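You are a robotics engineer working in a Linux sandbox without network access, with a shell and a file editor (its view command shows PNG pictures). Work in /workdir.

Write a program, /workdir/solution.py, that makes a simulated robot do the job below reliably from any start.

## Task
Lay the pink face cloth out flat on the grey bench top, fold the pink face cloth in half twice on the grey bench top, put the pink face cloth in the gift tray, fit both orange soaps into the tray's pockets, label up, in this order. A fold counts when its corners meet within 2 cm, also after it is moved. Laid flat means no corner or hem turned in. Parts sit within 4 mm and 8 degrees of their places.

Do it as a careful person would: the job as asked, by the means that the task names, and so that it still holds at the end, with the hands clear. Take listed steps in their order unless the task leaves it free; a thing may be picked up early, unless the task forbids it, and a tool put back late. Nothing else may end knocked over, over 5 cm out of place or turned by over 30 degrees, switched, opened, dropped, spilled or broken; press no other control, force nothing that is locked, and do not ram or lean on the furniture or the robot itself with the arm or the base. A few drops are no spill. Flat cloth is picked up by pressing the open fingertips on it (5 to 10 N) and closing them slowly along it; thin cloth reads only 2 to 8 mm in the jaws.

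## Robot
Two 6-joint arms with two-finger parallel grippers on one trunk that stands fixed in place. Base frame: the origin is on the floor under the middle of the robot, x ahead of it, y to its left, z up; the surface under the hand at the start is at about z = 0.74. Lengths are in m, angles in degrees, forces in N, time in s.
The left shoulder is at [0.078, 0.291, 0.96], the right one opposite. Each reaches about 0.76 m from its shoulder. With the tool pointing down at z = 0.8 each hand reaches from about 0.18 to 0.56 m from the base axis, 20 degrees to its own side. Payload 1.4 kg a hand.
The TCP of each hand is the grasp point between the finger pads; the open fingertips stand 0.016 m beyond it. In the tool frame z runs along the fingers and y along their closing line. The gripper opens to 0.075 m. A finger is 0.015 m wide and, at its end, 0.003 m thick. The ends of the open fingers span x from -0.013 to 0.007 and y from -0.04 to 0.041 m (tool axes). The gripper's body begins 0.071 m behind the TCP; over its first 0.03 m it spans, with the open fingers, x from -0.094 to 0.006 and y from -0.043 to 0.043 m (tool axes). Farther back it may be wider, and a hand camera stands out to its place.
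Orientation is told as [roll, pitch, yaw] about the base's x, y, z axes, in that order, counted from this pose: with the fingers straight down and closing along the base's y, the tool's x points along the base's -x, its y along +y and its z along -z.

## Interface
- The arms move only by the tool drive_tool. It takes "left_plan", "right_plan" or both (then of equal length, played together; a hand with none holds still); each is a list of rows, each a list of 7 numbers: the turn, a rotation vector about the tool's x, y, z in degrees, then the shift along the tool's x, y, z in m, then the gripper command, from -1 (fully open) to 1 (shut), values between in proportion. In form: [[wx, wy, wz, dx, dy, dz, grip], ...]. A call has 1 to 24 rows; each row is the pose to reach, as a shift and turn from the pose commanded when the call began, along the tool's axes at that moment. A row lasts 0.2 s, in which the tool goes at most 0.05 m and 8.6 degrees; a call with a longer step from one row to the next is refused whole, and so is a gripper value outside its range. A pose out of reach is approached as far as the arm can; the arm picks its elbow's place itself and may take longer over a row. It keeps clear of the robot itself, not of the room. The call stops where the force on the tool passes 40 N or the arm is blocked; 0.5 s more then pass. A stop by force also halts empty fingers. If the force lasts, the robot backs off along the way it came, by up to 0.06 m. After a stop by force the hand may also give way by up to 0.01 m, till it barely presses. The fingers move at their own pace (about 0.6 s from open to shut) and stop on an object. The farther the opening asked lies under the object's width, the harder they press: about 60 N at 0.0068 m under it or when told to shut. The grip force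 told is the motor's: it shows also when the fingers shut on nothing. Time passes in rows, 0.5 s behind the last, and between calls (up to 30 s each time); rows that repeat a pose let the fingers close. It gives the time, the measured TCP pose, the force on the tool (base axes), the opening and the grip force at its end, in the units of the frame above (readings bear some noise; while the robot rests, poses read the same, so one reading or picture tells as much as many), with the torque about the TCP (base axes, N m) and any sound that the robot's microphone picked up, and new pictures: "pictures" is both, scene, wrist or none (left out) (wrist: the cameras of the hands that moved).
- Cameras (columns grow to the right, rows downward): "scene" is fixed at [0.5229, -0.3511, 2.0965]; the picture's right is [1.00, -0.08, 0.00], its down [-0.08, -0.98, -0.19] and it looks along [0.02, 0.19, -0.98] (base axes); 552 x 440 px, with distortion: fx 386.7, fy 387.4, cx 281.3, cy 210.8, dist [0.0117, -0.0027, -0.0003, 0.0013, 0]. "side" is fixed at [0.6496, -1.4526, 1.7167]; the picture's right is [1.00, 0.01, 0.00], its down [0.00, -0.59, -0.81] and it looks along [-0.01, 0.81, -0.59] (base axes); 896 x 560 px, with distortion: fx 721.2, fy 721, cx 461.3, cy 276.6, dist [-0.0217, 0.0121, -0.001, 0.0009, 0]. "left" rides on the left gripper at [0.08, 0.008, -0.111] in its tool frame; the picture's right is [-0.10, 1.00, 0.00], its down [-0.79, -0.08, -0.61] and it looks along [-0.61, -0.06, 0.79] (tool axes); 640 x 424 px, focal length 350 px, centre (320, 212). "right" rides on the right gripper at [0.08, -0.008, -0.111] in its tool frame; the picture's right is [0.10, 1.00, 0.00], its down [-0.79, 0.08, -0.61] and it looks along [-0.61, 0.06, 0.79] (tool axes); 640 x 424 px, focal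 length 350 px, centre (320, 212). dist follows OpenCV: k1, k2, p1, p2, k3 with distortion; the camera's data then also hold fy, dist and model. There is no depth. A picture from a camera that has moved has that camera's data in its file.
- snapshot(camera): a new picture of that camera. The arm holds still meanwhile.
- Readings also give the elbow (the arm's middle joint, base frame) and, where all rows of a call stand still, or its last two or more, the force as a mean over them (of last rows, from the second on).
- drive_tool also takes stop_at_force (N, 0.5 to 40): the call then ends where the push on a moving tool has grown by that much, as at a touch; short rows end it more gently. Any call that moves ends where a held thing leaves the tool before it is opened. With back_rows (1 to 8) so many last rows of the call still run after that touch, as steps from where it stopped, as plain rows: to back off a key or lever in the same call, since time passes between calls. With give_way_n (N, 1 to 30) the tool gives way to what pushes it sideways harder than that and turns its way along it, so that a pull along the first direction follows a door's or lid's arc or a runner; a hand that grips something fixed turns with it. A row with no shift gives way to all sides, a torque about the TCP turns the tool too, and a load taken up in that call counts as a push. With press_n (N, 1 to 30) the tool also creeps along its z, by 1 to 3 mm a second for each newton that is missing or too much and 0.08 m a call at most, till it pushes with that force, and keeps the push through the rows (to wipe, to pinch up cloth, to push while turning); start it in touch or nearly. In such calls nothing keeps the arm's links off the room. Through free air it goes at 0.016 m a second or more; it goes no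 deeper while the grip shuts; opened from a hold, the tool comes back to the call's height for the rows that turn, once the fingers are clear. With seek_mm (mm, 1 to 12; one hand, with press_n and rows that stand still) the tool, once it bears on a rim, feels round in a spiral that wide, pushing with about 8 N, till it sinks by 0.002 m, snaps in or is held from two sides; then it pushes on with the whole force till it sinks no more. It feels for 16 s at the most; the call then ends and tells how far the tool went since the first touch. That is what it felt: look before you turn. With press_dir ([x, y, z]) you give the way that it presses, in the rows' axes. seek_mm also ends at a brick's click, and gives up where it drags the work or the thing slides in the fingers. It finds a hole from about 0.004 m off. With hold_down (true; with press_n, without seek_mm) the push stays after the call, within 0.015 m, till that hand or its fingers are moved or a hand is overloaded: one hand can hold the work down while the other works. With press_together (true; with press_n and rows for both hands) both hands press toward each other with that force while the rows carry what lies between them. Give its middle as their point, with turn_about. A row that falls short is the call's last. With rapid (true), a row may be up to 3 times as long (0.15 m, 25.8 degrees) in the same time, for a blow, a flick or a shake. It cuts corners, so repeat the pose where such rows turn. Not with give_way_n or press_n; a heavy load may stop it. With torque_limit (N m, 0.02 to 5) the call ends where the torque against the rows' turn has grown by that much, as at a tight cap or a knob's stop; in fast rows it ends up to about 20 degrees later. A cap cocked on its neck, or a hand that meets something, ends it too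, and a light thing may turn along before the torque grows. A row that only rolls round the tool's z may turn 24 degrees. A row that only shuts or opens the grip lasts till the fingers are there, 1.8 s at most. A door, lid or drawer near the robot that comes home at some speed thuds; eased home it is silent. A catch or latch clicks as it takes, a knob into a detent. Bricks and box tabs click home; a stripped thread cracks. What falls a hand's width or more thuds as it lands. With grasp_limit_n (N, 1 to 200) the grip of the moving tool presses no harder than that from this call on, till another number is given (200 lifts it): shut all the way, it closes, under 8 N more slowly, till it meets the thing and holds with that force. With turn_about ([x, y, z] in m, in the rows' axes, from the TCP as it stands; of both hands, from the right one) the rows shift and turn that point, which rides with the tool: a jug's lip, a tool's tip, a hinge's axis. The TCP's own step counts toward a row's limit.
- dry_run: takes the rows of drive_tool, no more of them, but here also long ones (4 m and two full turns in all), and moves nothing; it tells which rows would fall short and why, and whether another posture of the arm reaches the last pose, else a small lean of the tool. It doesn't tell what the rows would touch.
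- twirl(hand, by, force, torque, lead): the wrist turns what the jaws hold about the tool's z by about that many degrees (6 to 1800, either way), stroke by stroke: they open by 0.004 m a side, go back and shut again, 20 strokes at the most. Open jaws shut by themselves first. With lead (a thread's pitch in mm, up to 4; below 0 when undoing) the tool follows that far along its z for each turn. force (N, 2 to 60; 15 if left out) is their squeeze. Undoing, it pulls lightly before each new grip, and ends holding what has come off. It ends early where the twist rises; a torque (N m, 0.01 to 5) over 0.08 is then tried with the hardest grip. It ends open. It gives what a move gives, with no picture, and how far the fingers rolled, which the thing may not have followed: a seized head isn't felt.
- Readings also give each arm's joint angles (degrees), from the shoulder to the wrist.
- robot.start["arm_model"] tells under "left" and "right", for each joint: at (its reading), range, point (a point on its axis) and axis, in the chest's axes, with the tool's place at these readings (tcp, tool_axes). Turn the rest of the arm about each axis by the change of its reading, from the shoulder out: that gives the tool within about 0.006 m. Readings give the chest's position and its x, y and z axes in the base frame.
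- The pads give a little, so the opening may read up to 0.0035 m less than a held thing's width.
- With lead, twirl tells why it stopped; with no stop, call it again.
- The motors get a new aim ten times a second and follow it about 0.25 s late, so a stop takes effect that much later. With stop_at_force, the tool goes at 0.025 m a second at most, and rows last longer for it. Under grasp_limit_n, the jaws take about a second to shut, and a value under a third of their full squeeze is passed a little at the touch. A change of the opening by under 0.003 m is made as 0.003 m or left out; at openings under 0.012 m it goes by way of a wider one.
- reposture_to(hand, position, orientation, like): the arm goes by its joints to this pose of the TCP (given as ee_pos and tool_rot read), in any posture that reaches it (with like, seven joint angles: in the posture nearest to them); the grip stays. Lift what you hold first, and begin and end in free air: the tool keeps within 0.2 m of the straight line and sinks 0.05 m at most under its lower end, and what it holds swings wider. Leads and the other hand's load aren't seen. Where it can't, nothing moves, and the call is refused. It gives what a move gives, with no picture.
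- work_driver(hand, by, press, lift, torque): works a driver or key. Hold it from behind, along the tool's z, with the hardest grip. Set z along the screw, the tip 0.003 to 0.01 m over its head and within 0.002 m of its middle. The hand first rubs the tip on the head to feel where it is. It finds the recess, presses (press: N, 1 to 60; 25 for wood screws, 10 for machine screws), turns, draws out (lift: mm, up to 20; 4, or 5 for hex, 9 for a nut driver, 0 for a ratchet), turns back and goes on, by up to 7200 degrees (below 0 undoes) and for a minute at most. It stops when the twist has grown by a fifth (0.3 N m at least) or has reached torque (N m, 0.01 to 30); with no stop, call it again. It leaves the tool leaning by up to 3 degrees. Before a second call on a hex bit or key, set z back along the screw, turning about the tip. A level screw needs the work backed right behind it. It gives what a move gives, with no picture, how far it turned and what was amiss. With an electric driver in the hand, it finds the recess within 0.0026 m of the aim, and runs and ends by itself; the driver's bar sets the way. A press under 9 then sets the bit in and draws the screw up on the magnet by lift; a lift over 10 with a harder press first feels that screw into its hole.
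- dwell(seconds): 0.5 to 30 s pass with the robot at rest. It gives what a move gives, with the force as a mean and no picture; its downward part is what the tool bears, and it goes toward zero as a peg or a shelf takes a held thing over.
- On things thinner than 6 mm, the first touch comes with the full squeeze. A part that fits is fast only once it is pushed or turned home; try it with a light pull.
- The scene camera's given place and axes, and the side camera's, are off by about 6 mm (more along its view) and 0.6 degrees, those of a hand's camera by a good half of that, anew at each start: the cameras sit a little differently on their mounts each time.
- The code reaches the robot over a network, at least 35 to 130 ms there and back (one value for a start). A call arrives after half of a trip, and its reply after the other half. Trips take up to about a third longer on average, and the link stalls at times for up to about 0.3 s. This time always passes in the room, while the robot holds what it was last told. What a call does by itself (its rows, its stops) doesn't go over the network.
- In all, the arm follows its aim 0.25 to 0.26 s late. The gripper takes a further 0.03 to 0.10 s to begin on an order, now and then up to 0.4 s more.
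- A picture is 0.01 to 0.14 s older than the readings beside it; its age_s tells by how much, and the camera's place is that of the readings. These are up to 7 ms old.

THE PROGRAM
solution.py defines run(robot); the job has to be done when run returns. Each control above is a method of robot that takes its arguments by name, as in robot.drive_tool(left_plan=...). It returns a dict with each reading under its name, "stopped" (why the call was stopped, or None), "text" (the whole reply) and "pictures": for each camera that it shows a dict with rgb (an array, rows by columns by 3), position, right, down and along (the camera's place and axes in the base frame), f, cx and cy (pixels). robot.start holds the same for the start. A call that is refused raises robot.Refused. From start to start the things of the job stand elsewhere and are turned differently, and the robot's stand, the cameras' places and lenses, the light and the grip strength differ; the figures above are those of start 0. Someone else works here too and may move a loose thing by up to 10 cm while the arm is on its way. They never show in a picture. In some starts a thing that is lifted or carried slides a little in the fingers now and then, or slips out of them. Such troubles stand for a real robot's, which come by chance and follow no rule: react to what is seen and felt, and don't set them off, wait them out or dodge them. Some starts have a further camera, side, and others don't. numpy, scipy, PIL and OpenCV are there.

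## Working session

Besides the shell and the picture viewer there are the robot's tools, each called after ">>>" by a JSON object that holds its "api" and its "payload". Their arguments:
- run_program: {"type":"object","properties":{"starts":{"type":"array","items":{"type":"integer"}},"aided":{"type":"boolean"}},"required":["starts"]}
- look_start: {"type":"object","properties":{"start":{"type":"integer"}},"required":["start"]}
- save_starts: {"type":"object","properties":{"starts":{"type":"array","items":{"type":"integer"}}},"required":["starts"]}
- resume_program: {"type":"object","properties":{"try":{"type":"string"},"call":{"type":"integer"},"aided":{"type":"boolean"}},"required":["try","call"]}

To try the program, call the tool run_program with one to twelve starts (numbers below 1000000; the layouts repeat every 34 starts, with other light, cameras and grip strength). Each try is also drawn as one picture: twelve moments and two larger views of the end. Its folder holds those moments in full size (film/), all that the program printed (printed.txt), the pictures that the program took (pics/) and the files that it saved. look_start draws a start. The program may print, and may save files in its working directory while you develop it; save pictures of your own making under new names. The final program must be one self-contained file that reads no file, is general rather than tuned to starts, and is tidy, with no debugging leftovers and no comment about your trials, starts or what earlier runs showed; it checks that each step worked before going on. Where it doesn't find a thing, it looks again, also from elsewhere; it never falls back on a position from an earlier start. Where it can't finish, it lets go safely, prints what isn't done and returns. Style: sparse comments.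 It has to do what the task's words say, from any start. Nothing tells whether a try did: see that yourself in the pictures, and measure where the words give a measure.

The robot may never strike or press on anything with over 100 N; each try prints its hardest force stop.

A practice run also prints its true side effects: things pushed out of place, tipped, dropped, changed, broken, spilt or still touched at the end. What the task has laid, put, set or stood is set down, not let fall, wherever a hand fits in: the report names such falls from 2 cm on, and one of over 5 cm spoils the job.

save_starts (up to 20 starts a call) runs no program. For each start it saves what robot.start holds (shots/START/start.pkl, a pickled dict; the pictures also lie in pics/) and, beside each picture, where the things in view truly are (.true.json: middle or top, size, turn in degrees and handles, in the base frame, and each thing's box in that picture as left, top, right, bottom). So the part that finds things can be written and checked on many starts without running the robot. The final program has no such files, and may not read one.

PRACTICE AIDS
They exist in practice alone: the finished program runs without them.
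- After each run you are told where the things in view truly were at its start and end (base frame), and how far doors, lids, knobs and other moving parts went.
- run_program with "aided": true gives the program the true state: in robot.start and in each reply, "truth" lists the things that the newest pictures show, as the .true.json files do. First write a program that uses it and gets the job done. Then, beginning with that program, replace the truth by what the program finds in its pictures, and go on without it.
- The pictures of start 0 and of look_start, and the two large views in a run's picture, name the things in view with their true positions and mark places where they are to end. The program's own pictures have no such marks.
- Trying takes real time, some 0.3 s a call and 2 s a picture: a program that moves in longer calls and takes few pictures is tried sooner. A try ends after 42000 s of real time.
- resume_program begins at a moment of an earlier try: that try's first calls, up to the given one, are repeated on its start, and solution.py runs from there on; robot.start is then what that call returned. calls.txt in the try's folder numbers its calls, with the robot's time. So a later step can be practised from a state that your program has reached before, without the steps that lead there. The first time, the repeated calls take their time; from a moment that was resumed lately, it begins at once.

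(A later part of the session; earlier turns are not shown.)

```bash
cd /workdir && ls && wc -l src/*.py && cat mk.sh && cat src/e_cloth.py
```

```text
__pycache__
al.py
an.py
an2.py
an3.py
an4.py
an5.py
an6.py
an7.py
an8.py
an9.py
bt.py
cd.py
cr.py
cs.py
e1.py
e2.py
e3.py
e4.py
e5.py
e6.py
ex.py
f1.py
f1v.py
f2.py
f3.py
fake.py
fm.py
geo.py
h2.py
jv.py
keys.py
kin.py
lib0.py
lib1.py
log.txt
mk.sh
mm.py
mont.py
ov.py
pics
pk.py
pv.py
r1.py
r2.py
r3.py
r4.py
r5.py
r6.py
r7.py
runs
seg.sh
shots
shots.json
sm.sh
sm2.sh
solution.py
src
start0
sv.py
t1.py
t10.py
t11.py
t12.py
t2.py
t3.py
t4.py
t5.py
t6.py
t7.py
t8.py
t9.py
t_scene.py
t_tips.py
tl.py
tr.sh
v
vv.py
vw.py
vw2.py
wv.py
   204 src/a_base.py
   250 src/b_vision.py
   256 src/c_rig.py
   197 src/d_things.py
   618 src/e_cloth.py
   200 src/f_soap.py
    21 src/x10.py
     6 src/x11.py
    38 src/x12.py
    30 src/x13.py
    16 src/x14.py
    34 src/x15.py
    30 src/x16.py
     7 src/x17.py
    14 src/x18.py
    35 src/x19.py
    50 src/x20.py
    33 src/x21.py
    39 src/x22.py
    55 src/x23.py
    22 src/x24.py
    54 src/x25.py
    67 src/x26.py
    56 src/x27.py
    20 src/x28.py
    20 src/x29.py
    21 src/x9.py
    94 src/z_dev.py
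  2487 total
#!/bin/sh
cd /workdir; cat src/a_base.py src/b_vision.py src/c_rig.py $(ls src/d_*.py 2>/dev/null) src/e_cloth.py $(ls src/f_*.py 2>/dev/null) src/z_dev.py keys.py "$@" > solution.py

# ---------------------------------------------------------------- the cloth

# The height of the cloth's silhouette by its layers; 3 stands for a heap.
EDGE = {1: 0.003, 2: 0.013, 3: 0.009, 4: 0.02}
BED_LEVEL = TRAY[2] + BED[2]


class Spot:
    """A pinch at `at`, steered by the outline's point `mark`.

    At an edge, one finger pins the cloth there while the other sweeps the edge `inward` against it;
    the hand leans as it closes, so that the sweeping finger stays `step` below the pinning one.
    """

    def __init__(self, at, mark, R, inward=None, step=0.0, trim=0.0):
        self.at, self.mark, self.R, self.inward, self.step, self.trim = at, mark, R, inward, step, trim

    def pads(self, pose, width):
        """The ends of the pinning and of the sweeping finger."""
        p, R = pose
        half = width / 2 * R[:, 1] * np.sign(R[:2, 1] @ self.inward)
        return tips(p, R) + half, tips(p, R) - half

    def stop(self, width, height, rock=0.0):
        """The fingertips' middle at an opening, with the lower one at a height, and the orientation."""
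        if self.inward is None:
            return self.at, height, width, self.R
        lean = self.trim + math.asin(min((self.step + rock) / max(width, 0.016), 0.64))
        R = turn_of(-lean * np.r_[left_of(self.inward), 0]) @ self.R
        back = width / 2 * R[:2, 1] * np.sign(R[:2, 1] @ self.inward)
        return self.at - back, height + width / 2 * abs(R[2, 1]), width, R


def pair_of_grasps(places, options, room):
    """The cheapest orientations for both hands that keep them apart: (cost, orientations), or None."""
    left, right = (options[h][:50] for h in HANDS)
    for cost, *turns in sorted(((a[0] + b[0], a[1], b[1]) for a in left for b in right), key=lambda p: p[0]):
        if gap_between(*[(over(places[h], 0, R), R) for h, R in zip(HANDS, turns)]) > room:
            return cost, dict(zip(HANDS, turns))
    return None


def swing_of(point, centre, to):
    """How far the cloth turns, like a trailer, when it is dragged by a point, and how much it may buckle."""
    angle = wrap(bearing(centre - point) - bearing(point - to))
    left = math.atan(math.tan(math.radians(angle / 2)) * math.exp(-norm(to - point) / 0.25))
    return 2 * math.degrees(left) - angle, max(abs(angle) - 65, 0)


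class Cloth:
    def __init__(self, rig):
        self.rig = rig
        self.shift = {h: np.zeros(2) for h in HANDS}
        self.floor = dict.fromkeys(HANDS, 0.0)
        self.sighted = set()
        self.tried, self.doubled = [], []
        self.tray = None
        self.near = np.array([0.31, 0.15])
        self.ahead = np.array([1.0, 0.0])
        self.spine = left_of(self.ahead)

    def place(self, x, y):
        """A point of the work area, counted from the middle of its near side."""
        return self.near + x * self.ahead + y * left_of(self.ahead)

    def look(self):
        """The cloth's outline, with the hands out of the way; also keeps the work area clear of the tray."""
        self.tray = self.rig.search(find_tray, 'the tray')
        outline = self.rig.search(find_cloth, 'the cloth')
        self.near[1] = np.clip(points_of(self.tray, CUBE * TRAY)[:, 1].max() + 0.2, 0.15, 0.26)
        dev_outline(outline)  #DEV
        return outline

    def sight(self, hand, points, mark, radius=0.035, search=0.04, z=0.003):
        """Update where this hand finds what an outline shows; returns the change, or None."""
        change = match_outline(self.rig.hand_view(hand), points + self.shift[hand], mark + self.shift[hand],
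                               radius, search if hand in self.sighted else 0.06, z)
        log('  sight', hand, None if change is None else (change * 1000).round(), (self.shift[hand] * 1000).round(), DBG.pop('match', ''))  #DEV
        if change is not None:
            self.shift[hand] = self.shift[hand] + change
            self.sighted.add(hand)
            for other in set(HANDS) - self.sighted:
                self.shift[other] = 0.7 * self.shift[hand]
        return change

    def paths(self, ways, turns=None):
        """Poses that take the fingertips through stops (xy, height, opening, orientation), the wrists leaning apart."""
        paths = {h: [] for h in ways}
        for stops in zip(*ways.values()):
            axis = np.r_[left_of(unit(stops[0][0] - stops[-1][0])), 0]
            for tilt in np.radians(np.arange(0, 25, 2)):
                poses = [leaning(h, stop[0] + self.shift[h], stop[1],
                                 turn_of(SIGN[h] * tilt * axis) @ (stop[3] if len(stop) > 3 else turns[h]))
                         for h, stop in zip(ways, stops)]
                if len(poses) < 2 or gap_between(*poses) > 0.028:
                    break
            for hand, pose, stop in zip(ways, poses, stops):
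                paths[hand].append((*pose, stop[2] if len(stop) > 2 else None))
        return paths

    def hover(self, shape, spots, width, layers, radius=0.035):
        """Bring the open fingers over the spots as the hands' own cameras see them."""
        rig, height = self.rig, 0.014 + 0.005 * layers

        def above(z):
            return self.paths({h: [s.stop(width, z)] for h, s in spots.items()})

        high = {h: path[0][:2] for h, path in above(height + 0.055).items()}
        if not rig.travel(high, width, then=above(height + 0.022), hold=1, pictures='wrist'):
            return False
        for look in range(3):
            changes = [self.sight(h, shape, s.mark, radius, z=EDGE[layers]) for h, s in spots.items()]
            if any(c is None for c in changes):
                self.shift, self.sighted = {h: np.zeros(2) for h in HANDS}, set()
                return False
            if look and max(map(norm, changes)) < 0.008:
                break
            if not rig.move(above(height), step=0.012, hold=1, check=True):
                return False
            rig.settle(list(spots), 0.003, 2)
            rig.stay(list(spots), pictures='wrist')
        return True

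    def gauge(self, hand, shape, spot, layers):
        """Note the point of the cloth on which the inner finger has come down; returns how far it is off."""
        p, R = self.rig.pose(hand)
        pad = spot.pads((p, R), self.rig.width(hand))[0]
        level = pad[2] + min(0.007 * R[2, 0], -0.013 * R[2, 0]) - BENCH
        self.floor[hand] = level - 0.0015 * layers
        change = self.sight(hand, shape, spot.mark, 0.022, 0.02, level + EDGE[layers] - EDGE[1])
        if change is not None and layers > 1:
            # The finger's dent bends the edges ahead, so only the nearest one is trusted.
            self.shift[hand] = self.shift[hand] - change + (change @ spot.inward) * spot.inward
        off, spot.at = pad[:2] - self.shift[hand] - spot.at, pad[:2] - self.shift[hand]
        log(f'  gauge {hand[0]} in={off @ spot.inward * 1000:.1f} side={off @ left_of(spot.inward) * 1000:.1f} level={level * 1000:.1f}')  #DEV
        return off

    def pinch(self, shape, spots, width, layers=1, exact=False, push=6.0, level=0.0):
        """Pinch the cloth at the spots; False if it is not there or not caught."""
        rig = self.rig
        if not self.hover(shape, spots, width, layers):
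            return False

        def close(hands, widths, lift=0.0, rock=0.0, **options):
            paths = self.paths({h: [s.stop(w, level + lift + 0.001, rock) for w in widths] for h, s in spots.items()})
            return rig.move({h: paths[h] for h in hands}, **options)

        def touch(rock, finger, **options):
            """Bear down on one finger alone; returns the heights at which it is read."""
            close(spots, [width], 0.003 if finger else 0.003 * layers, rock, step=0.008)
            close(spots, [width], 0.0, rock, push=4.0, hold=2, **options)
            dev_show(rig, list(spots), 'touch')  #DEV
            return {h: s.pads(rig.pose(h), width)[finger][2] for h, s in spots.items()}

        if exact:
            bench, clear = touch(0.007, 1), 0.004 + 0.005 * layers
            for tries in range(3):
                shifts, wanted = dict(self.shift), {h: s.at for h, s in spots.items()}
                close(spots, [width], clear, -0.005, step=0.012)
                cloth = touch(-0.005, 0, pictures='wrist')
                offs = {h: self.gauge(h, shape, s, layers) for h, s in spots.items()}
                if tries == 2 or all(abs(offs[h] @ s.inward) < 0.006 and norm(offs[h]) < 0.01 for h, s in spots.items()):
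                    break
                log('NOTE again')  #DEV
                close(spots, [width], clear, -0.005, step=0.012)
                for hand, spot in spots.items():
                    spot.at, self.shift[hand] = wanted[hand], shifts[hand] - 0.8 * offs[hand]
            bias = 0.001 if layers < 4 else -0.003
            for hand, spot in spots.items():
                spot.trim = np.clip(cloth[hand] - bench[hand] - spot.step - bias, -0.005, 0.005) / width
                log(f'  LEVEL {hand[0]} layers={layers} bench={(bench[hand] - BENCH) * 1000:.1f} step={(cloth[hand] - bench[hand]) * 1000:.1f} trim={math.degrees(spot.trim):.1f}')  #DEV
        elif not close(spots, [width], step=0.008):
            return False
        # Small changes of the opening get lost, so the last one is large.
        widths = [*np.linspace(width, 0.013, math.ceil((width - 0.013) / 0.0045) + 1), 0.0012 * exact]
        if not close(spots, widths, push=push, hold=3):
            close(spots, [0], push=push, hold=2)
        dev_show(rig, list(spots), 'pinch')  #DEV
        slack = [h for h in spots if rig.squeeze(h) < 5]
        if slack:
            close(slack, [0.008, 0], push=push, hold=3)
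            dev_show(rig, slack, 'regrip')  #DEV
        return all(rig.width(h) > 0.001 for h in spots)

    def carry(self, ways, turns=None, step=0.02, **options):
        """Take the fingertips through their stops; False if the cloth is lost on the way."""
        done = self.rig.move(self.paths(ways, turns), step=step, check=True, **options)
        dev_show(self.rig, list(ways), 'carry')  #DEV
        return done and all(self.rig.width(h) > 0.0008 for h in ways)

    def let_go(self):
        """Bring whatever is held down to the bench, open and lift off."""
        rig, width = self.rig, 0.045
        paths = {}
        for hand in HANDS:
            p, R = rig.arms[hand].goal
            if tips(p, R)[2] > BENCH + 0.045 and 0.0008 < rig.width(hand) < 0.025:
                paths[hand] = [(*leaning(hand, tips(p, R)[:2], 0.04, R), None)]
        if paths:
            rig.move(paths)
        poses = {h: rig.arms[h].goal for h in HANDS if rig.arms[h].width < 0.025}
        if poses:
            rig.move({h: [(p + f * width / 2 * abs(R[2, 1]) * UP, R, f * width) for f in (0.3, 0.65, 1)]
                      for h, (p, R) in poses.items()}, hold=1)
        rig.rise(HANDS, 0.1)

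    def attempt(self, step, *details):
        """Make a step, let go whatever comes of it, and look again."""
        if NOW[0] > VAR['cap']: raise TimeoutError  #DEV
        try:
            step(*details)
        except (Failed, self.rig.robot.Refused) as why:
            print(f'A step was cut short: {why}')
            log('NOTE cut short', why)  #DEV
        self.let_go()
        return self.look()

    # Spreading

    def staleness(self, xy):
        return sum(norm(xy - old) < 0.03 for old in self.tried[-10:] + 4 * self.doubled)

    def hems(self, outline):
        """Pairs of corners that may be the ends of one hem: (doubt, corner, next corner), the likeliest first."""
        corners = [c for c in outline.corners if sum(norm(c.xy - old) < 0.045 for old in self.doubled) < 2]
        found = []
        for i, a in enumerate(corners):
            for b in (corners[(i + k) % len(corners)] for k in (1, 2, 3)[:len(corners) - 1]):
                length = norm(b.xy - a.xy)
                doubt = (abs(length - CLOTH) + outline.bulge(a, b)
                         + 0.002 * (max(a.angle - 100, 0) + max(b.angle - 100, 0)))
                if doubt < 0.065 and length < CLOTH + 0.02:
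                    found.append((1000 * doubt + 5 * (self.staleness(a.xy) + self.staleness(b.xy)), a, b))
        return sorted(found, key=lambda f: f[0])

    def lay_stop(self, hand, x, z):
        return self.place(0.025 + x, SIGN[hand] * (CLOTH / 2 - 0.018)), z

    def hem_holds(self, a, b):
        """Ways for both hands to take a hem by its ends: (cost, spots, orientations at the end)."""
        inward = left_of(unit(b.xy - a.xy))
        for pair, by_edge in itertools.product(((a, b), (b, a)), (True, False)):
            ends, side = dict(zip(HANDS, pair)), unit(pair[0].xy - pair[1].xy)
            square = wrap(bearing(left_of(self.ahead)) - bearing(side))
            if abs(square) > 68:
                continue
            if by_edge:
                places = {h: c.xy - SIGN[h] * 0.018 * side + 0.012 * inward for h, c in ends.items()}
                options = {h: grasps(h, places[h] + self.shift[h], along(inward, 7), 20) for h in HANDS}
            else:
                places = {h: c.xy + 0.02 * c.inward for h, c in ends.items()}
                options = {h: grasps(h, places[h] + self.shift[h], across(c.inward), 40) for h, c in ends.items()}
            for hand in HANDS:
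                xy, z = self.lay_stop(hand, 0, 0)
                finals = [tool(yaw_of(R) + square, 12) for _, R in options[hand]]
                options[hand] = [o for o, R in zip(options[hand], finals)
                                 if abs(wrap(yaw_of(R) - bearing(xy - base_of(hand)[:2]))) < 106]
            found = pair_of_grasps(places, options, 0.025)
            if found:
                cost, turns = found
                spots = {h: Spot(places[h] + 0.016 * inward, c.xy, turns[h], inward) if by_edge
< truncated lines 376-475 >
...moves:
                raise Failed('no corner of the cloth is within reach')
            move, *details = moves[stuck // 2 % len(moves)]
            before, outline = outline, self.attempt(move, outline, *details)
            stuck = stuck + 1 if outline.is_like(before) else 0
        raise Failed('the cloth does not lie flat')

    # Folding

    def frame_of(self, outline, ahead=None):
        """The outline's corners, near left, near right, far right, far left, and its axes."""
        quad = outline.quad()
        quad = np.roll(quad, -int(np.argmin((quad + np.roll(quad, -1, 0)) @ (self.ahead if ahead is None else ahead))), 0)
        return quad, unit(quad[2] + quad[3] - quad[0] - quad[1]), unit(quad[0] + quad[3] - quad[1] - quad[2])

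    def steady(self, hand, *poses, least=-12):
        """Orientations of one pitch for the fingertips at places (xy, yaw, roll), or None."""
        for pitch in sorted(range(least, 45, 2), key=abs):
            turns = [tool(yaw, pitch, roll) for _, yaw, roll in poses]
            places = [xy + self.shift[hand] for xy, *_ in poses]
            if all(reaches(hand, over(xy + k * unit(xy - base_of(hand)[:2]), z, R), R)
                   for xy, R in zip(places, turns) for k, z in ((-0.006, -0.02), (0.012, 0), (0.012, 0.04))):
                return turns
        return None

    def near_corners(self, outline):
        """The pinches for the first fold, if the flat cloth lies well for it."""
        quad, u, v = self.frame_of(outline)
        if norm((quad[0] + quad[1]) / 2 - self.near) > 0.07 or u @ self.ahead < 0.95:
            return None
        spots = {}
        for hand, corner in zip(HANDS, quad):
            s = SIGN[hand]
            at, yaw = corner - s * 0.022 * v + 0.027 * u, bearing(-s * v)
            turns = self.steady(hand, (at - 0.01 * u, yaw, s * 5), (at + 0.115 * u, yaw, 0), least=14)
            if not turns:
                return None
            spots[hand] = Spot(at, corner, turns[1], u, 0.003)
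        return spots

    def unroll(self, pins, level, width, rock=0.0, push=0.0):
        """Undo a pinch: one finger pins the layers down while the other lets their edge out."""
        def stops(*steps):
            return {h: [s.stop(w, self.floor[h] + level + z, rock * w) for w, z in steps] for h, s in pins.items()}

        widths = np.linspace(0.014, width, math.ceil((width - 0.014) / 0.009) + 1)
        self.carry(stops(*[(w, 0) for w in widths]), hold=1, push=push)
        if push: self.rig.stay(list(pins), pictures='wrist', push=push); dev_state('pinned', *VAR['uv'])  #DEV
        self.carry(stops((width, 0.009), (width, 0.022), (width, 0.047)))

    def lay_on(self, shape, marks, ends, turns, way, layers, sights):
        """Bring held edges down on `ends` by sight, steeply so that nothing slides, and let them unroll.

        Each sight is (search, gain, limit, stops before it). The cameras look along the hem and judge
        that distance poorly, so what they find that way counts only up to the limit, and by the gain.
        """
        rig, start, side = self.rig, dict(self.shift), left_of(way)

        def approach(*stops, **options):
            return self.carry({h: [(xy - x * way, self.floor[h] + z) for x, z in stops] for h, xy in ends.items()},
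                              turns, 0.015, hold=1, **options)

        for search, gain, limit, *stops in sights:
            if not approach(*stops):
                break
            if search < 0.03:
                rig.settle(list(ends), 0.002, 2)
            rig.stay(list(ends), pictures='wrist')
            for hand in ends:
                self.sight(hand, shape, marks[hand], 0.022, search, self.floor[hand] + EDGE[layers] + 0.001)
                aside = (self.shift[hand] - start[hand]) @ side
                self.shift[hand] = self.shift[hand] + (gain * np.clip(aside, -limit, limit) - aside) * side
            dev_track('lay', self, *VAR['uv'])  #DEV
        else:
            level = 0.003 + 0.005 * layers
            pins = {h: Spot(xy - 0.003 * way, None, tool(yaw_of(turns[h]), pitch_of(turns[h])), -way)
                    for h, xy in ends.items()}
            if approach((0.005, 0.018 + 0.008 * layers), (0, 0.004 + 0.008 * layers)):
                self.carry({h: [(*s.stop(0.006, self.floor[h] + level)[:2], None, s.R)] for h, s in pins.items()},
                           None, 0.008, hold=1)
                self.unroll(pins, level, 0.04 + 0.006 * layers, -0.3)
        self.shift = start

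    def first_fold(self, outline):
        """Lift the near hem till the rest has slid closer, then lay it on the far hem."""
        log('FOLD1')  #DEV
        quad, u, v = self.frame_of(outline)
        dev_order(quad); VAR['uv'] = u, v  #DEV
        spots = self.near_corners(outline)
        if not self.pinch(quad, spots, 0.039, exact=True):
            return
        slid, ends = quad - 0.115 * u, {}
        marks, turns = dict(zip(HANDS, slid[:1:-1])), {h: s.R for h, s in spots.items()}
        for hand, spot in spots.items():
            # A hem that is not doubled over in the jaws gives less when it is let out.
            grip, single = spot.at - spot.mark, self.rig.width(hand) < 0.004
            short = 0.0237 + 0.35 * grip @ u + 0.005 * SIGN[hand] - 0.003 * single
            # The upper layer is set off to the right, as the inner layers creep out in the second fold.
            ends[hand] = marks[hand] - short * u + (grip @ v - 0.0105) * v
            log('BITE', hand, round(1000 * grip @ u), round(1000 * grip @ v), self.rig.width(hand))  #DEV
        if self.carry({h: [(s.at + 0.003 * u, 0.03), (s.at - 0.04 * u, 0.145)] for h, s in spots.items()}, turns):
            self.lay_on(slid, marks, ends, turns, u, 1, [(0.06, 1, 0.006, (0.11, 0.085), (0.1, 0.06)),
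                                                         (0.04, 1, 0.02, (0.062, 0.075), (0.04, 0.068)),
                                                         (0.02, 1, 0.025, (0.022, 0.055), (0.012, 0.04))])

    def second_fold(self, outline, least):
        """Lay the strip's left end on its right one, if the jaws hold a thickness of at `least` that."""
        log('FOLD2')  #DEV
        rig, hand, bite, inset = self.rig, 'left', 0.034, 0.05
        quad, u, v = self.frame_of(outline)
        VAR['uv'] = u, v  #DEV
        left, right = unit(quad[0] - quad[3]), unit(quad[1] - quad[2])
        edge, end = quad[3] + inset * left, quad[2] + inset * right
        turns = self.steady(hand, (edge, bearing(u), 0), (end + bite * v, bearing(u), 20), least=0)
        if not turns:
            return self.slide(quad, self.place(0.09, 0))
        spot = Spot(edge - bite * v, quad[3] + 0.5 * inset * left, turns[0], -v, 0.006)
        if not self.pinch(quad, {hand: spot}, bite + 0.014, 2, True, push=8.0):
            return
        grip = spot.at - edge
        end = end + grip - (0.003 + 2 * grip @ v) * v - 0.001 * u
        rise = [(spot.at + f * (end - spot.at), z) for f, z in ((0.3, 0.085), (0.45, 0.095))]
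        if (self.carry({hand: [(spot.at - 0.004 * v, 0.025, None, spot.stop(0, 0)[3])]}) and rig.width(hand) > least
                and self.carry({hand: rise}, {hand: turns[0]}) and rig.width(hand) > least):
            self.lay_on(quad, {hand: quad[2]}, {hand: end}, {hand: turns[1]}, -v, 2,
                        [(0.06, 0.55, 0.012, (0.062, 0.096)), (0.04, 0.55, 0.012, (0.042, 0.088), (0.022, 0.07)),
                         (0.02, 0.55, 0.012, (0.011, 0.053))])
        else:
            log('NOTE thin', rig.width(hand))  #DEV
            # The lower layer is slipping out: draw the end back taut and let it settle.
            self.carry({hand: [(spot.at + 0.008 * v, 0.04, None, turns[0])]})
            self.carry({hand: [(spot.at + 0.02 * v, 0.04, 0.04), (spot.at + 0.035 * v, 0.05, 0.06)]},
                       {hand: turns[0]}, 0.008)

    # Stowing

    def slide(self, quad, to, level=0.0):
        """Press the open fingers on the folded cloth and shift it as a whole."""
        log('SLIDE', quad.mean(0), to)  #DEV
        at = quad.mean(0)
        for hand in sorted(HANDS, key=lambda h: norm(at - base_of(h)[:2])):
            yaw = bearing(at - base_of(hand)[:2])
            turns = self.steady(hand, (at, yaw, 0), (to, yaw, 0))
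            if turns:
                break
        else:
            raise Failed('the folded cloth is out of reach')
        turn = {hand: turns[0]}
        if (self.hover(quad, {hand: Spot(at, at, turns[0])}, 0.066, 4, 0.07)
                and self.carry({hand: [(at, level + 0.012)]}, turn, 0.01)
                and self.carry({hand: [(at, level + 0.009)]}, turn, push=5.0, hold=1)):
            self.carry({hand: [(to, level + 0.009)]}, turn, 0.01, push=5.0, hold=1)

    def landing(self, tray, turn, rest):
        """For a pinch with the packet's spine `rest` behind it and its middle to the left:
        where it ends in the tray, the way to the spine, and how far the tray reaches that way."""
        trail = heading(bearing(tray[1][:, 0]) + turn)
        end = points_of(tray, BED)[:2] + (HALF_BED - VAR['gap'] - rest[0]) * trail - rest[1] * left_of(trail)
        return end, trail, ((points_of(tray, CUBE * TRAY)[:, :2] - end) @ trail).max()

    def stow_plan(self, at, inward):
        """How best to pinch the packet at a place and land it: (orientation, turn in the tray), or None."""
        hand, plans, yaw = 'right', [], bearing(inward) - 90
        for turn in (0, 90, 180, 270):
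            end, trail, wall = self.landing(self.tray, turn, (0.095, 0.025))
            azimuth, final = bearing(end - base_of(hand)[:2]), bearing(trail) - 90
            if abs(wrap(final - azimuth)) < 100:
                poses = (at - 0.025 * inward, yaw, 8), (at, yaw, 40)
                both = self.steady(hand, *poses, (end, final, 35), (end + wall * trail, final, 40),
                                   (end - 0.025 * trail, final, 10), least=-4)
                turns = both or self.steady(hand, *poses, least=-4)
                if turns:
                    pitch = pitch_of(turns[0])
                    plans.append((abs(pitch) + 50 * (not both) + 0.2 * abs(wrap(final - yaw)) + 100 * wall,
                                  tool(yaw, pitch), turn))
        log('  plans', [(round(c), round(pitch_of(R)), t) for c, R, t in plans])  #DEV
        return min(plans, key=lambda p: p[0])[1:] if plans else None

    def stow(self, outline, bite, least):
        """Scoop the packet up by its open end and draw it down into the tray."""
        log('STOW', VAR['land'])  #DEV
        rig, hand = self.rig, 'right'
        quad, u, v = self.frame_of(outline, self.spine)
        edge, level = quad[1] + VAR['s3'] * unit(quad[0] - quad[1]), BED_LEVEL * (self.overhang(outline) < 0.04)
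        plan = self.stow_plan(edge + bite * u, u)
        if not plan:
            return self.slide(quad, self.place(0.09, -0.06))
        R, turn = plan
        spot = Spot(edge + bite * u, quad[1] + 0.03 * v, R, u, 0.012)

        def landing(tray):
            rest = 0.138 - (spot.at - edge) @ u, (quad.mean(0) - spot.at) @ v
            end, trail, wall = self.landing(tray, turn, rest)
            Q = rz(math.radians(bearing(trail) - bearing(u))) @ R
            return Spot(end, None, Q, trail, 0.008, spot.trim), wall

        def down(*stops, **options):
            return self.carry({hand: [(end.at + x * end.inward, self.floor[hand] - level + z, None,
                                       end.stop(0, 0, 0.004 * (z > 0.03))[3]) for x, z in stops]}, **options)

        end, _ = landing(self.tray)
        rig.travel({hand: self.paths({hand: [(end.at + 0.02 * end.inward, 0.1, None, end.stop(0, 0)[3])]})[hand][0][:2]},
                   0.06, hold=1, pictures='wrist')
        shift, view = np.r_[self.shift[hand], 0], rig.hand_view(hand)
        view.hide_pink()
        seen = sight_tray(view, (self.tray[0] + shift, self.tray[1]))
        log('  tray', None if seen is None else (seen[0] - self.tray[0] - shift) * 1000); DBG.clear()  #DEV
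        if not self.pinch(quad, {hand: spot}, bite + 0.018, 4, True, 8.0, level):
            return
        rig.stay([hand], pictures='wrist'); dev_state('held', u, v); VAR['uv'] = u, v  #DEV
        if rig.width(hand) < least:
            log('NOTE thin', rig.width(hand))  #DEV
            return self.unroll({hand: spot}, 0.008, bite + 0.012)
        end, wall = landing(self.tray if seen is None else (seen[0] - np.r_[self.shift[hand], 0], seen[1]))
        VAR['uv'] = end.inward, left_of(end.inward)  #DEV
        stops = VAR['lands'][VAR['land']](wall)
        if (self.carry({hand: [(spot.at + x * u, z) for x, z in ((0.005, 0.045), (0.025, 0.095), (0.03, 0.15))]},
                       {hand: spot.stop(0, 0)[3]})
                and down(stops[0], step=0.025, hold=1, pictures='wrist')
                and not dev_state('over', *VAR['uv'])  #DEV
                and down(*stops[1:4], step=0.012, hold=0, pictures='wrist')
                and not dev_state('mid', *VAR['uv'])  #DEV
                and down(*stops[4:], step=0.01, hold=1, pictures='wrist')):
            dev_state('down', *VAR['uv'])  #DEV
            self.spine = end.inward
            self.unroll({hand: end}, 0.01 + BED_LEVEL - level, bite + 0.008, push=1.5)

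    def overhang(self, outline):
        """How far the cloth reaches beyond the tray's bed."""
        local = (outline.points - points_of(self.tray, BED)[:2]) @ self.tray[1][:2, :2]
        return abs(local).max() - HALF_BED

    def fold(self, outline):
        """From any state to a packet on the bench; a cloth that comes undone is spread again."""
        for _ in range(5):
            outline = self.attempt(self.first_fold, self.spread(outline))
            dev_state('fold1', *VAR['uv'])  #DEV
            if not outline.is_folded(1, 0.5):
                continue
            for least in (0.0058, 0.0058, 0.0058, 0.003, 0.003):
                outline = self.attempt(self.second_fold, outline, least)
                dev_state('fold2', self.spine, left_of(self.spine))  #DEV
                if not outline.is_folded(1, 0.5):
                    break
            if outline.is_folded(0.5, 0.5):
                self.spine = left_of(self.ahead)
                return outline
        raise Failed('the cloth is not folded')

    def put_in(self, outline):
        """Stow the packet; returns the cloth's outline, and whether it lies folded in the tray."""
        for bite, least in ((VAR['d3'], 0.0092), (VAR['d3'] + 0.008, 0.0092), (0.052, 0.007), (0.052, 0.005), (0.052, 0.005)):
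            outline = self.attempt(self.stow, outline, bite, least)
            dev_state('stow', self.spine, left_of(self.spine)); dev_tray(self, outline)  #DEV
            if not outline.is_folded(0.5, 0.5) or self.overhang(outline) < 0.012:
                break
        return outline, outline.is_folded(0.5, 0.5) and self.overhang(outline) < 0.012
```

```bash
cd /workdir && sed -n 255,365p src/e_cloth.py
```

```text
                xy, z = self.lay_stop(hand, 0, 0)
                finals = [tool(yaw_of(R) + square, 12) for _, R in options[hand]]
                options[hand] = [o for o, R in zip(options[hand], finals)
                                 if abs(wrap(yaw_of(R) - bearing(xy - base_of(hand)[:2]))) < 106]
            found = pair_of_grasps(places, options, 0.025)
            if found:
                cost, turns = found
                spots = {h: Spot(places[h] + 0.016 * inward, c.xy, turns[h], inward) if by_edge
                         else Spot(places[h], c.xy, turns[h]) for h, c in ends.items()}
                cost = 0.2 * cost + 0.1 * abs(square) + (0 if by_edge else 15 + 20 * (pair[0] is b))
                yield cost, spots, {h: tool(yaw_of(turns[h]) + square, 12) for h in HANDS}

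    def hang_and_lay(self, outline, spots, turns):
        """Lift a hem till the cloth hangs free, then draw it down flat toward the robot."""
        log('LAY', 'corner' if spots['left'].inward is None else 'edge', *[s.mark.round(2) for s in spots.values()])  #DEV

        def ways(*stops):
            return {h: [self.lay_stop(h, x, z) for x, z in stops] for h in HANDS}

        self.tried += [s.mark for s in spots.values()]
        if not (self.pinch(outline.points, spots, 0.044)
                and self.carry({h: [(s.at, 0.04)] for h, s in spots.items()}, {h: s.R for h, s in spots.items()})):
            return
        doubled = [s.mark for h, s in spots.items() if self.rig.width(h) > 0.0056]
        if doubled:
            log('NOTE doubled')  #DEV
            self.doubled += doubled
            return
        self.doubled = []
        if self.carry(ways((0.15, 0.2), (0.26, 0.31), (0.34, 0.295)), turns, 0.03, hold=3):
            self.carry(ways((0.34, 0.275), (0.34, 0.275), (0.25, 0.24), (0.16, 0.165), (0.095, 0.09), (0.06, 0.055),
                            (0.035, 0.032), (0.015, 0.017), (0, 0.008)), turns, 0.12, rapid=True)

    def drags_to_bring(self, outline, a, b):
        """Drags by either end of a hem, costed by how well it then lies for both hands."""
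        drags = []
        for corner, other, sign in ((a, b, 1), (b, a, -1)):
            for x in np.arange(0.0, 0.26, 0.03):
                for y in np.arange(-0.13, 0.2, 0.03):
                    to = self.place(x, y)
                    swing, buckle = swing_of(corner.xy, outline.centre, to)
                    if buckle < 20 and norm(to - corner.xy) > 0.05:
                        end = to + rz(math.radians(swing))[:2, :2] @ (other.xy - corner.xy)
                        cost = (norm(to - self.place(0.04, 0.13 * sign)) ** 2
                                + norm(end - self.place(0.04, -0.13 * sign)) ** 2
                                + 20 * min((end - self.near) @ self.ahead + 0.03, 0) ** 2)
                        drags.append((cost + 0.01 * self.staleness(corner.xy) + 0.001 * buckle, corner, to))
        return drags

    def drags_to_open(self, outline):
        """Long outward drags, by the corners that look most like the cloth's own."""
        drags = []
        for corner in outline.corners:
            for x, y, cost in ((-0.03, 0.12, 0), (-0.03, 0.04, 3), (0, -0.12, 15), (0.24, 0.17, 45), (0.2, -0.1, 55)):
                to = self.place(x, y)
                way = to - corner.xy
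                if norm(way) > 0.08:
                    cost += (2 * max(corner.angle - 100, 0) + 15 * self.staleness(corner.xy)
                             + 20 * unit(way) @ corner.inward + 250 * (corner.xy - outline.centre) @ self.ahead
                             + 200 * max(0.23 - norm(way), 0) + 1.5 * swing_of(corner.xy, outline.centre, to)[1])
                    drags.append((cost, corner, to))
        return drags

    def within_reach(self, drags):
        """For each corner its cheapest drag that a hand can make: (hand, spot, where to)."""
        options, done = {}, set()
        for _, corner, to in sorted(drags, key=lambda d: d[0]):
            at = corner.xy + 0.02 * corner.inward
            if corner not in options:
                options[corner] = [(*o, h) for h in HANDS
                                   for o in grasps(h, at + self.shift[h], across(corner.inward), 60)[:1]]
            usable = [o for o in options[corner] if norm(to - base_of(o[2])[:2]) < 0.62]
            if usable and corner not in done:
                done.add(corner)
                _, R, hand = min(usable, key=lambda o: o[0])
                yield hand, Spot(at, corner.xy, R), to

    def drag(self, outline, hand, spot, to):
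        self.tried.append(spot.mark)
        log('PULL', hand, spot.mark, to)  #DEV
        if self.pinch(outline.points, {hand: spot}, 0.044, 3):
            way, azimuth = to - spot.mark, bearing(to - base_of(hand)[:2])
            yaw = wrap(yaw_of(spot.R) - azimuth) + swing_of(spot.mark, outline.centre, to)[0]
            if self.carry({hand: [(spot.at + 0.15 * way, 0.04)]}, {hand: spot.R}, 0.03):
                self.doubled = []
                self.carry({hand: [(spot.at + 0.9 * way, 0.025), (spot.at + way, 0.007)]},
                           {hand: tool(azimuth + np.clip(yaw, -95, 95))}, 0.03)

    def moves(self, outline):
        """The moves that may spread the cloth further, the best first."""
        hems = self.hems(outline) if outline.area > 0.56 * CLOTH ** 2 else []
        holds = [(doubt + cost, *hold) for doubt, *hem in hems[:4] for cost, *hold in self.hem_holds(*hem)]
        log('  holds', [round(h[0]) for h in holds], [round(h[0]) for h in hems])  #DEV
        for cost, *hold in sorted(holds, key=lambda h: h[0])[:3]:
            if cost < hems[0][0] + 55:
                yield self.hang_and_lay, *hold
        for drags in [self.drags_to_bring(outline, *hem[1:]) for hem in hems[:1]] + [self.drags_to_open(outline)]:
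            for drag in self.within_reach(drags):
                yield self.drag, *drag

    def spread(self, outline):
        """Work on the cloth till it lies flat where both hands can fold it."""
        stuck = 0
        for _ in range(VAR['attempts']):
            if outline.is_flat() and self.near_corners(outline):
                return outline
            moves = list(itertools.islice(self.moves(outline), stuck // 2 + 1))
            if not moves:
                raise Failed('no corner of the cloth is within reach')
            move, *details = moves[stuck // 2 % len(moves)]
            before, outline = outline, self.attempt(move, outline, *details)
```

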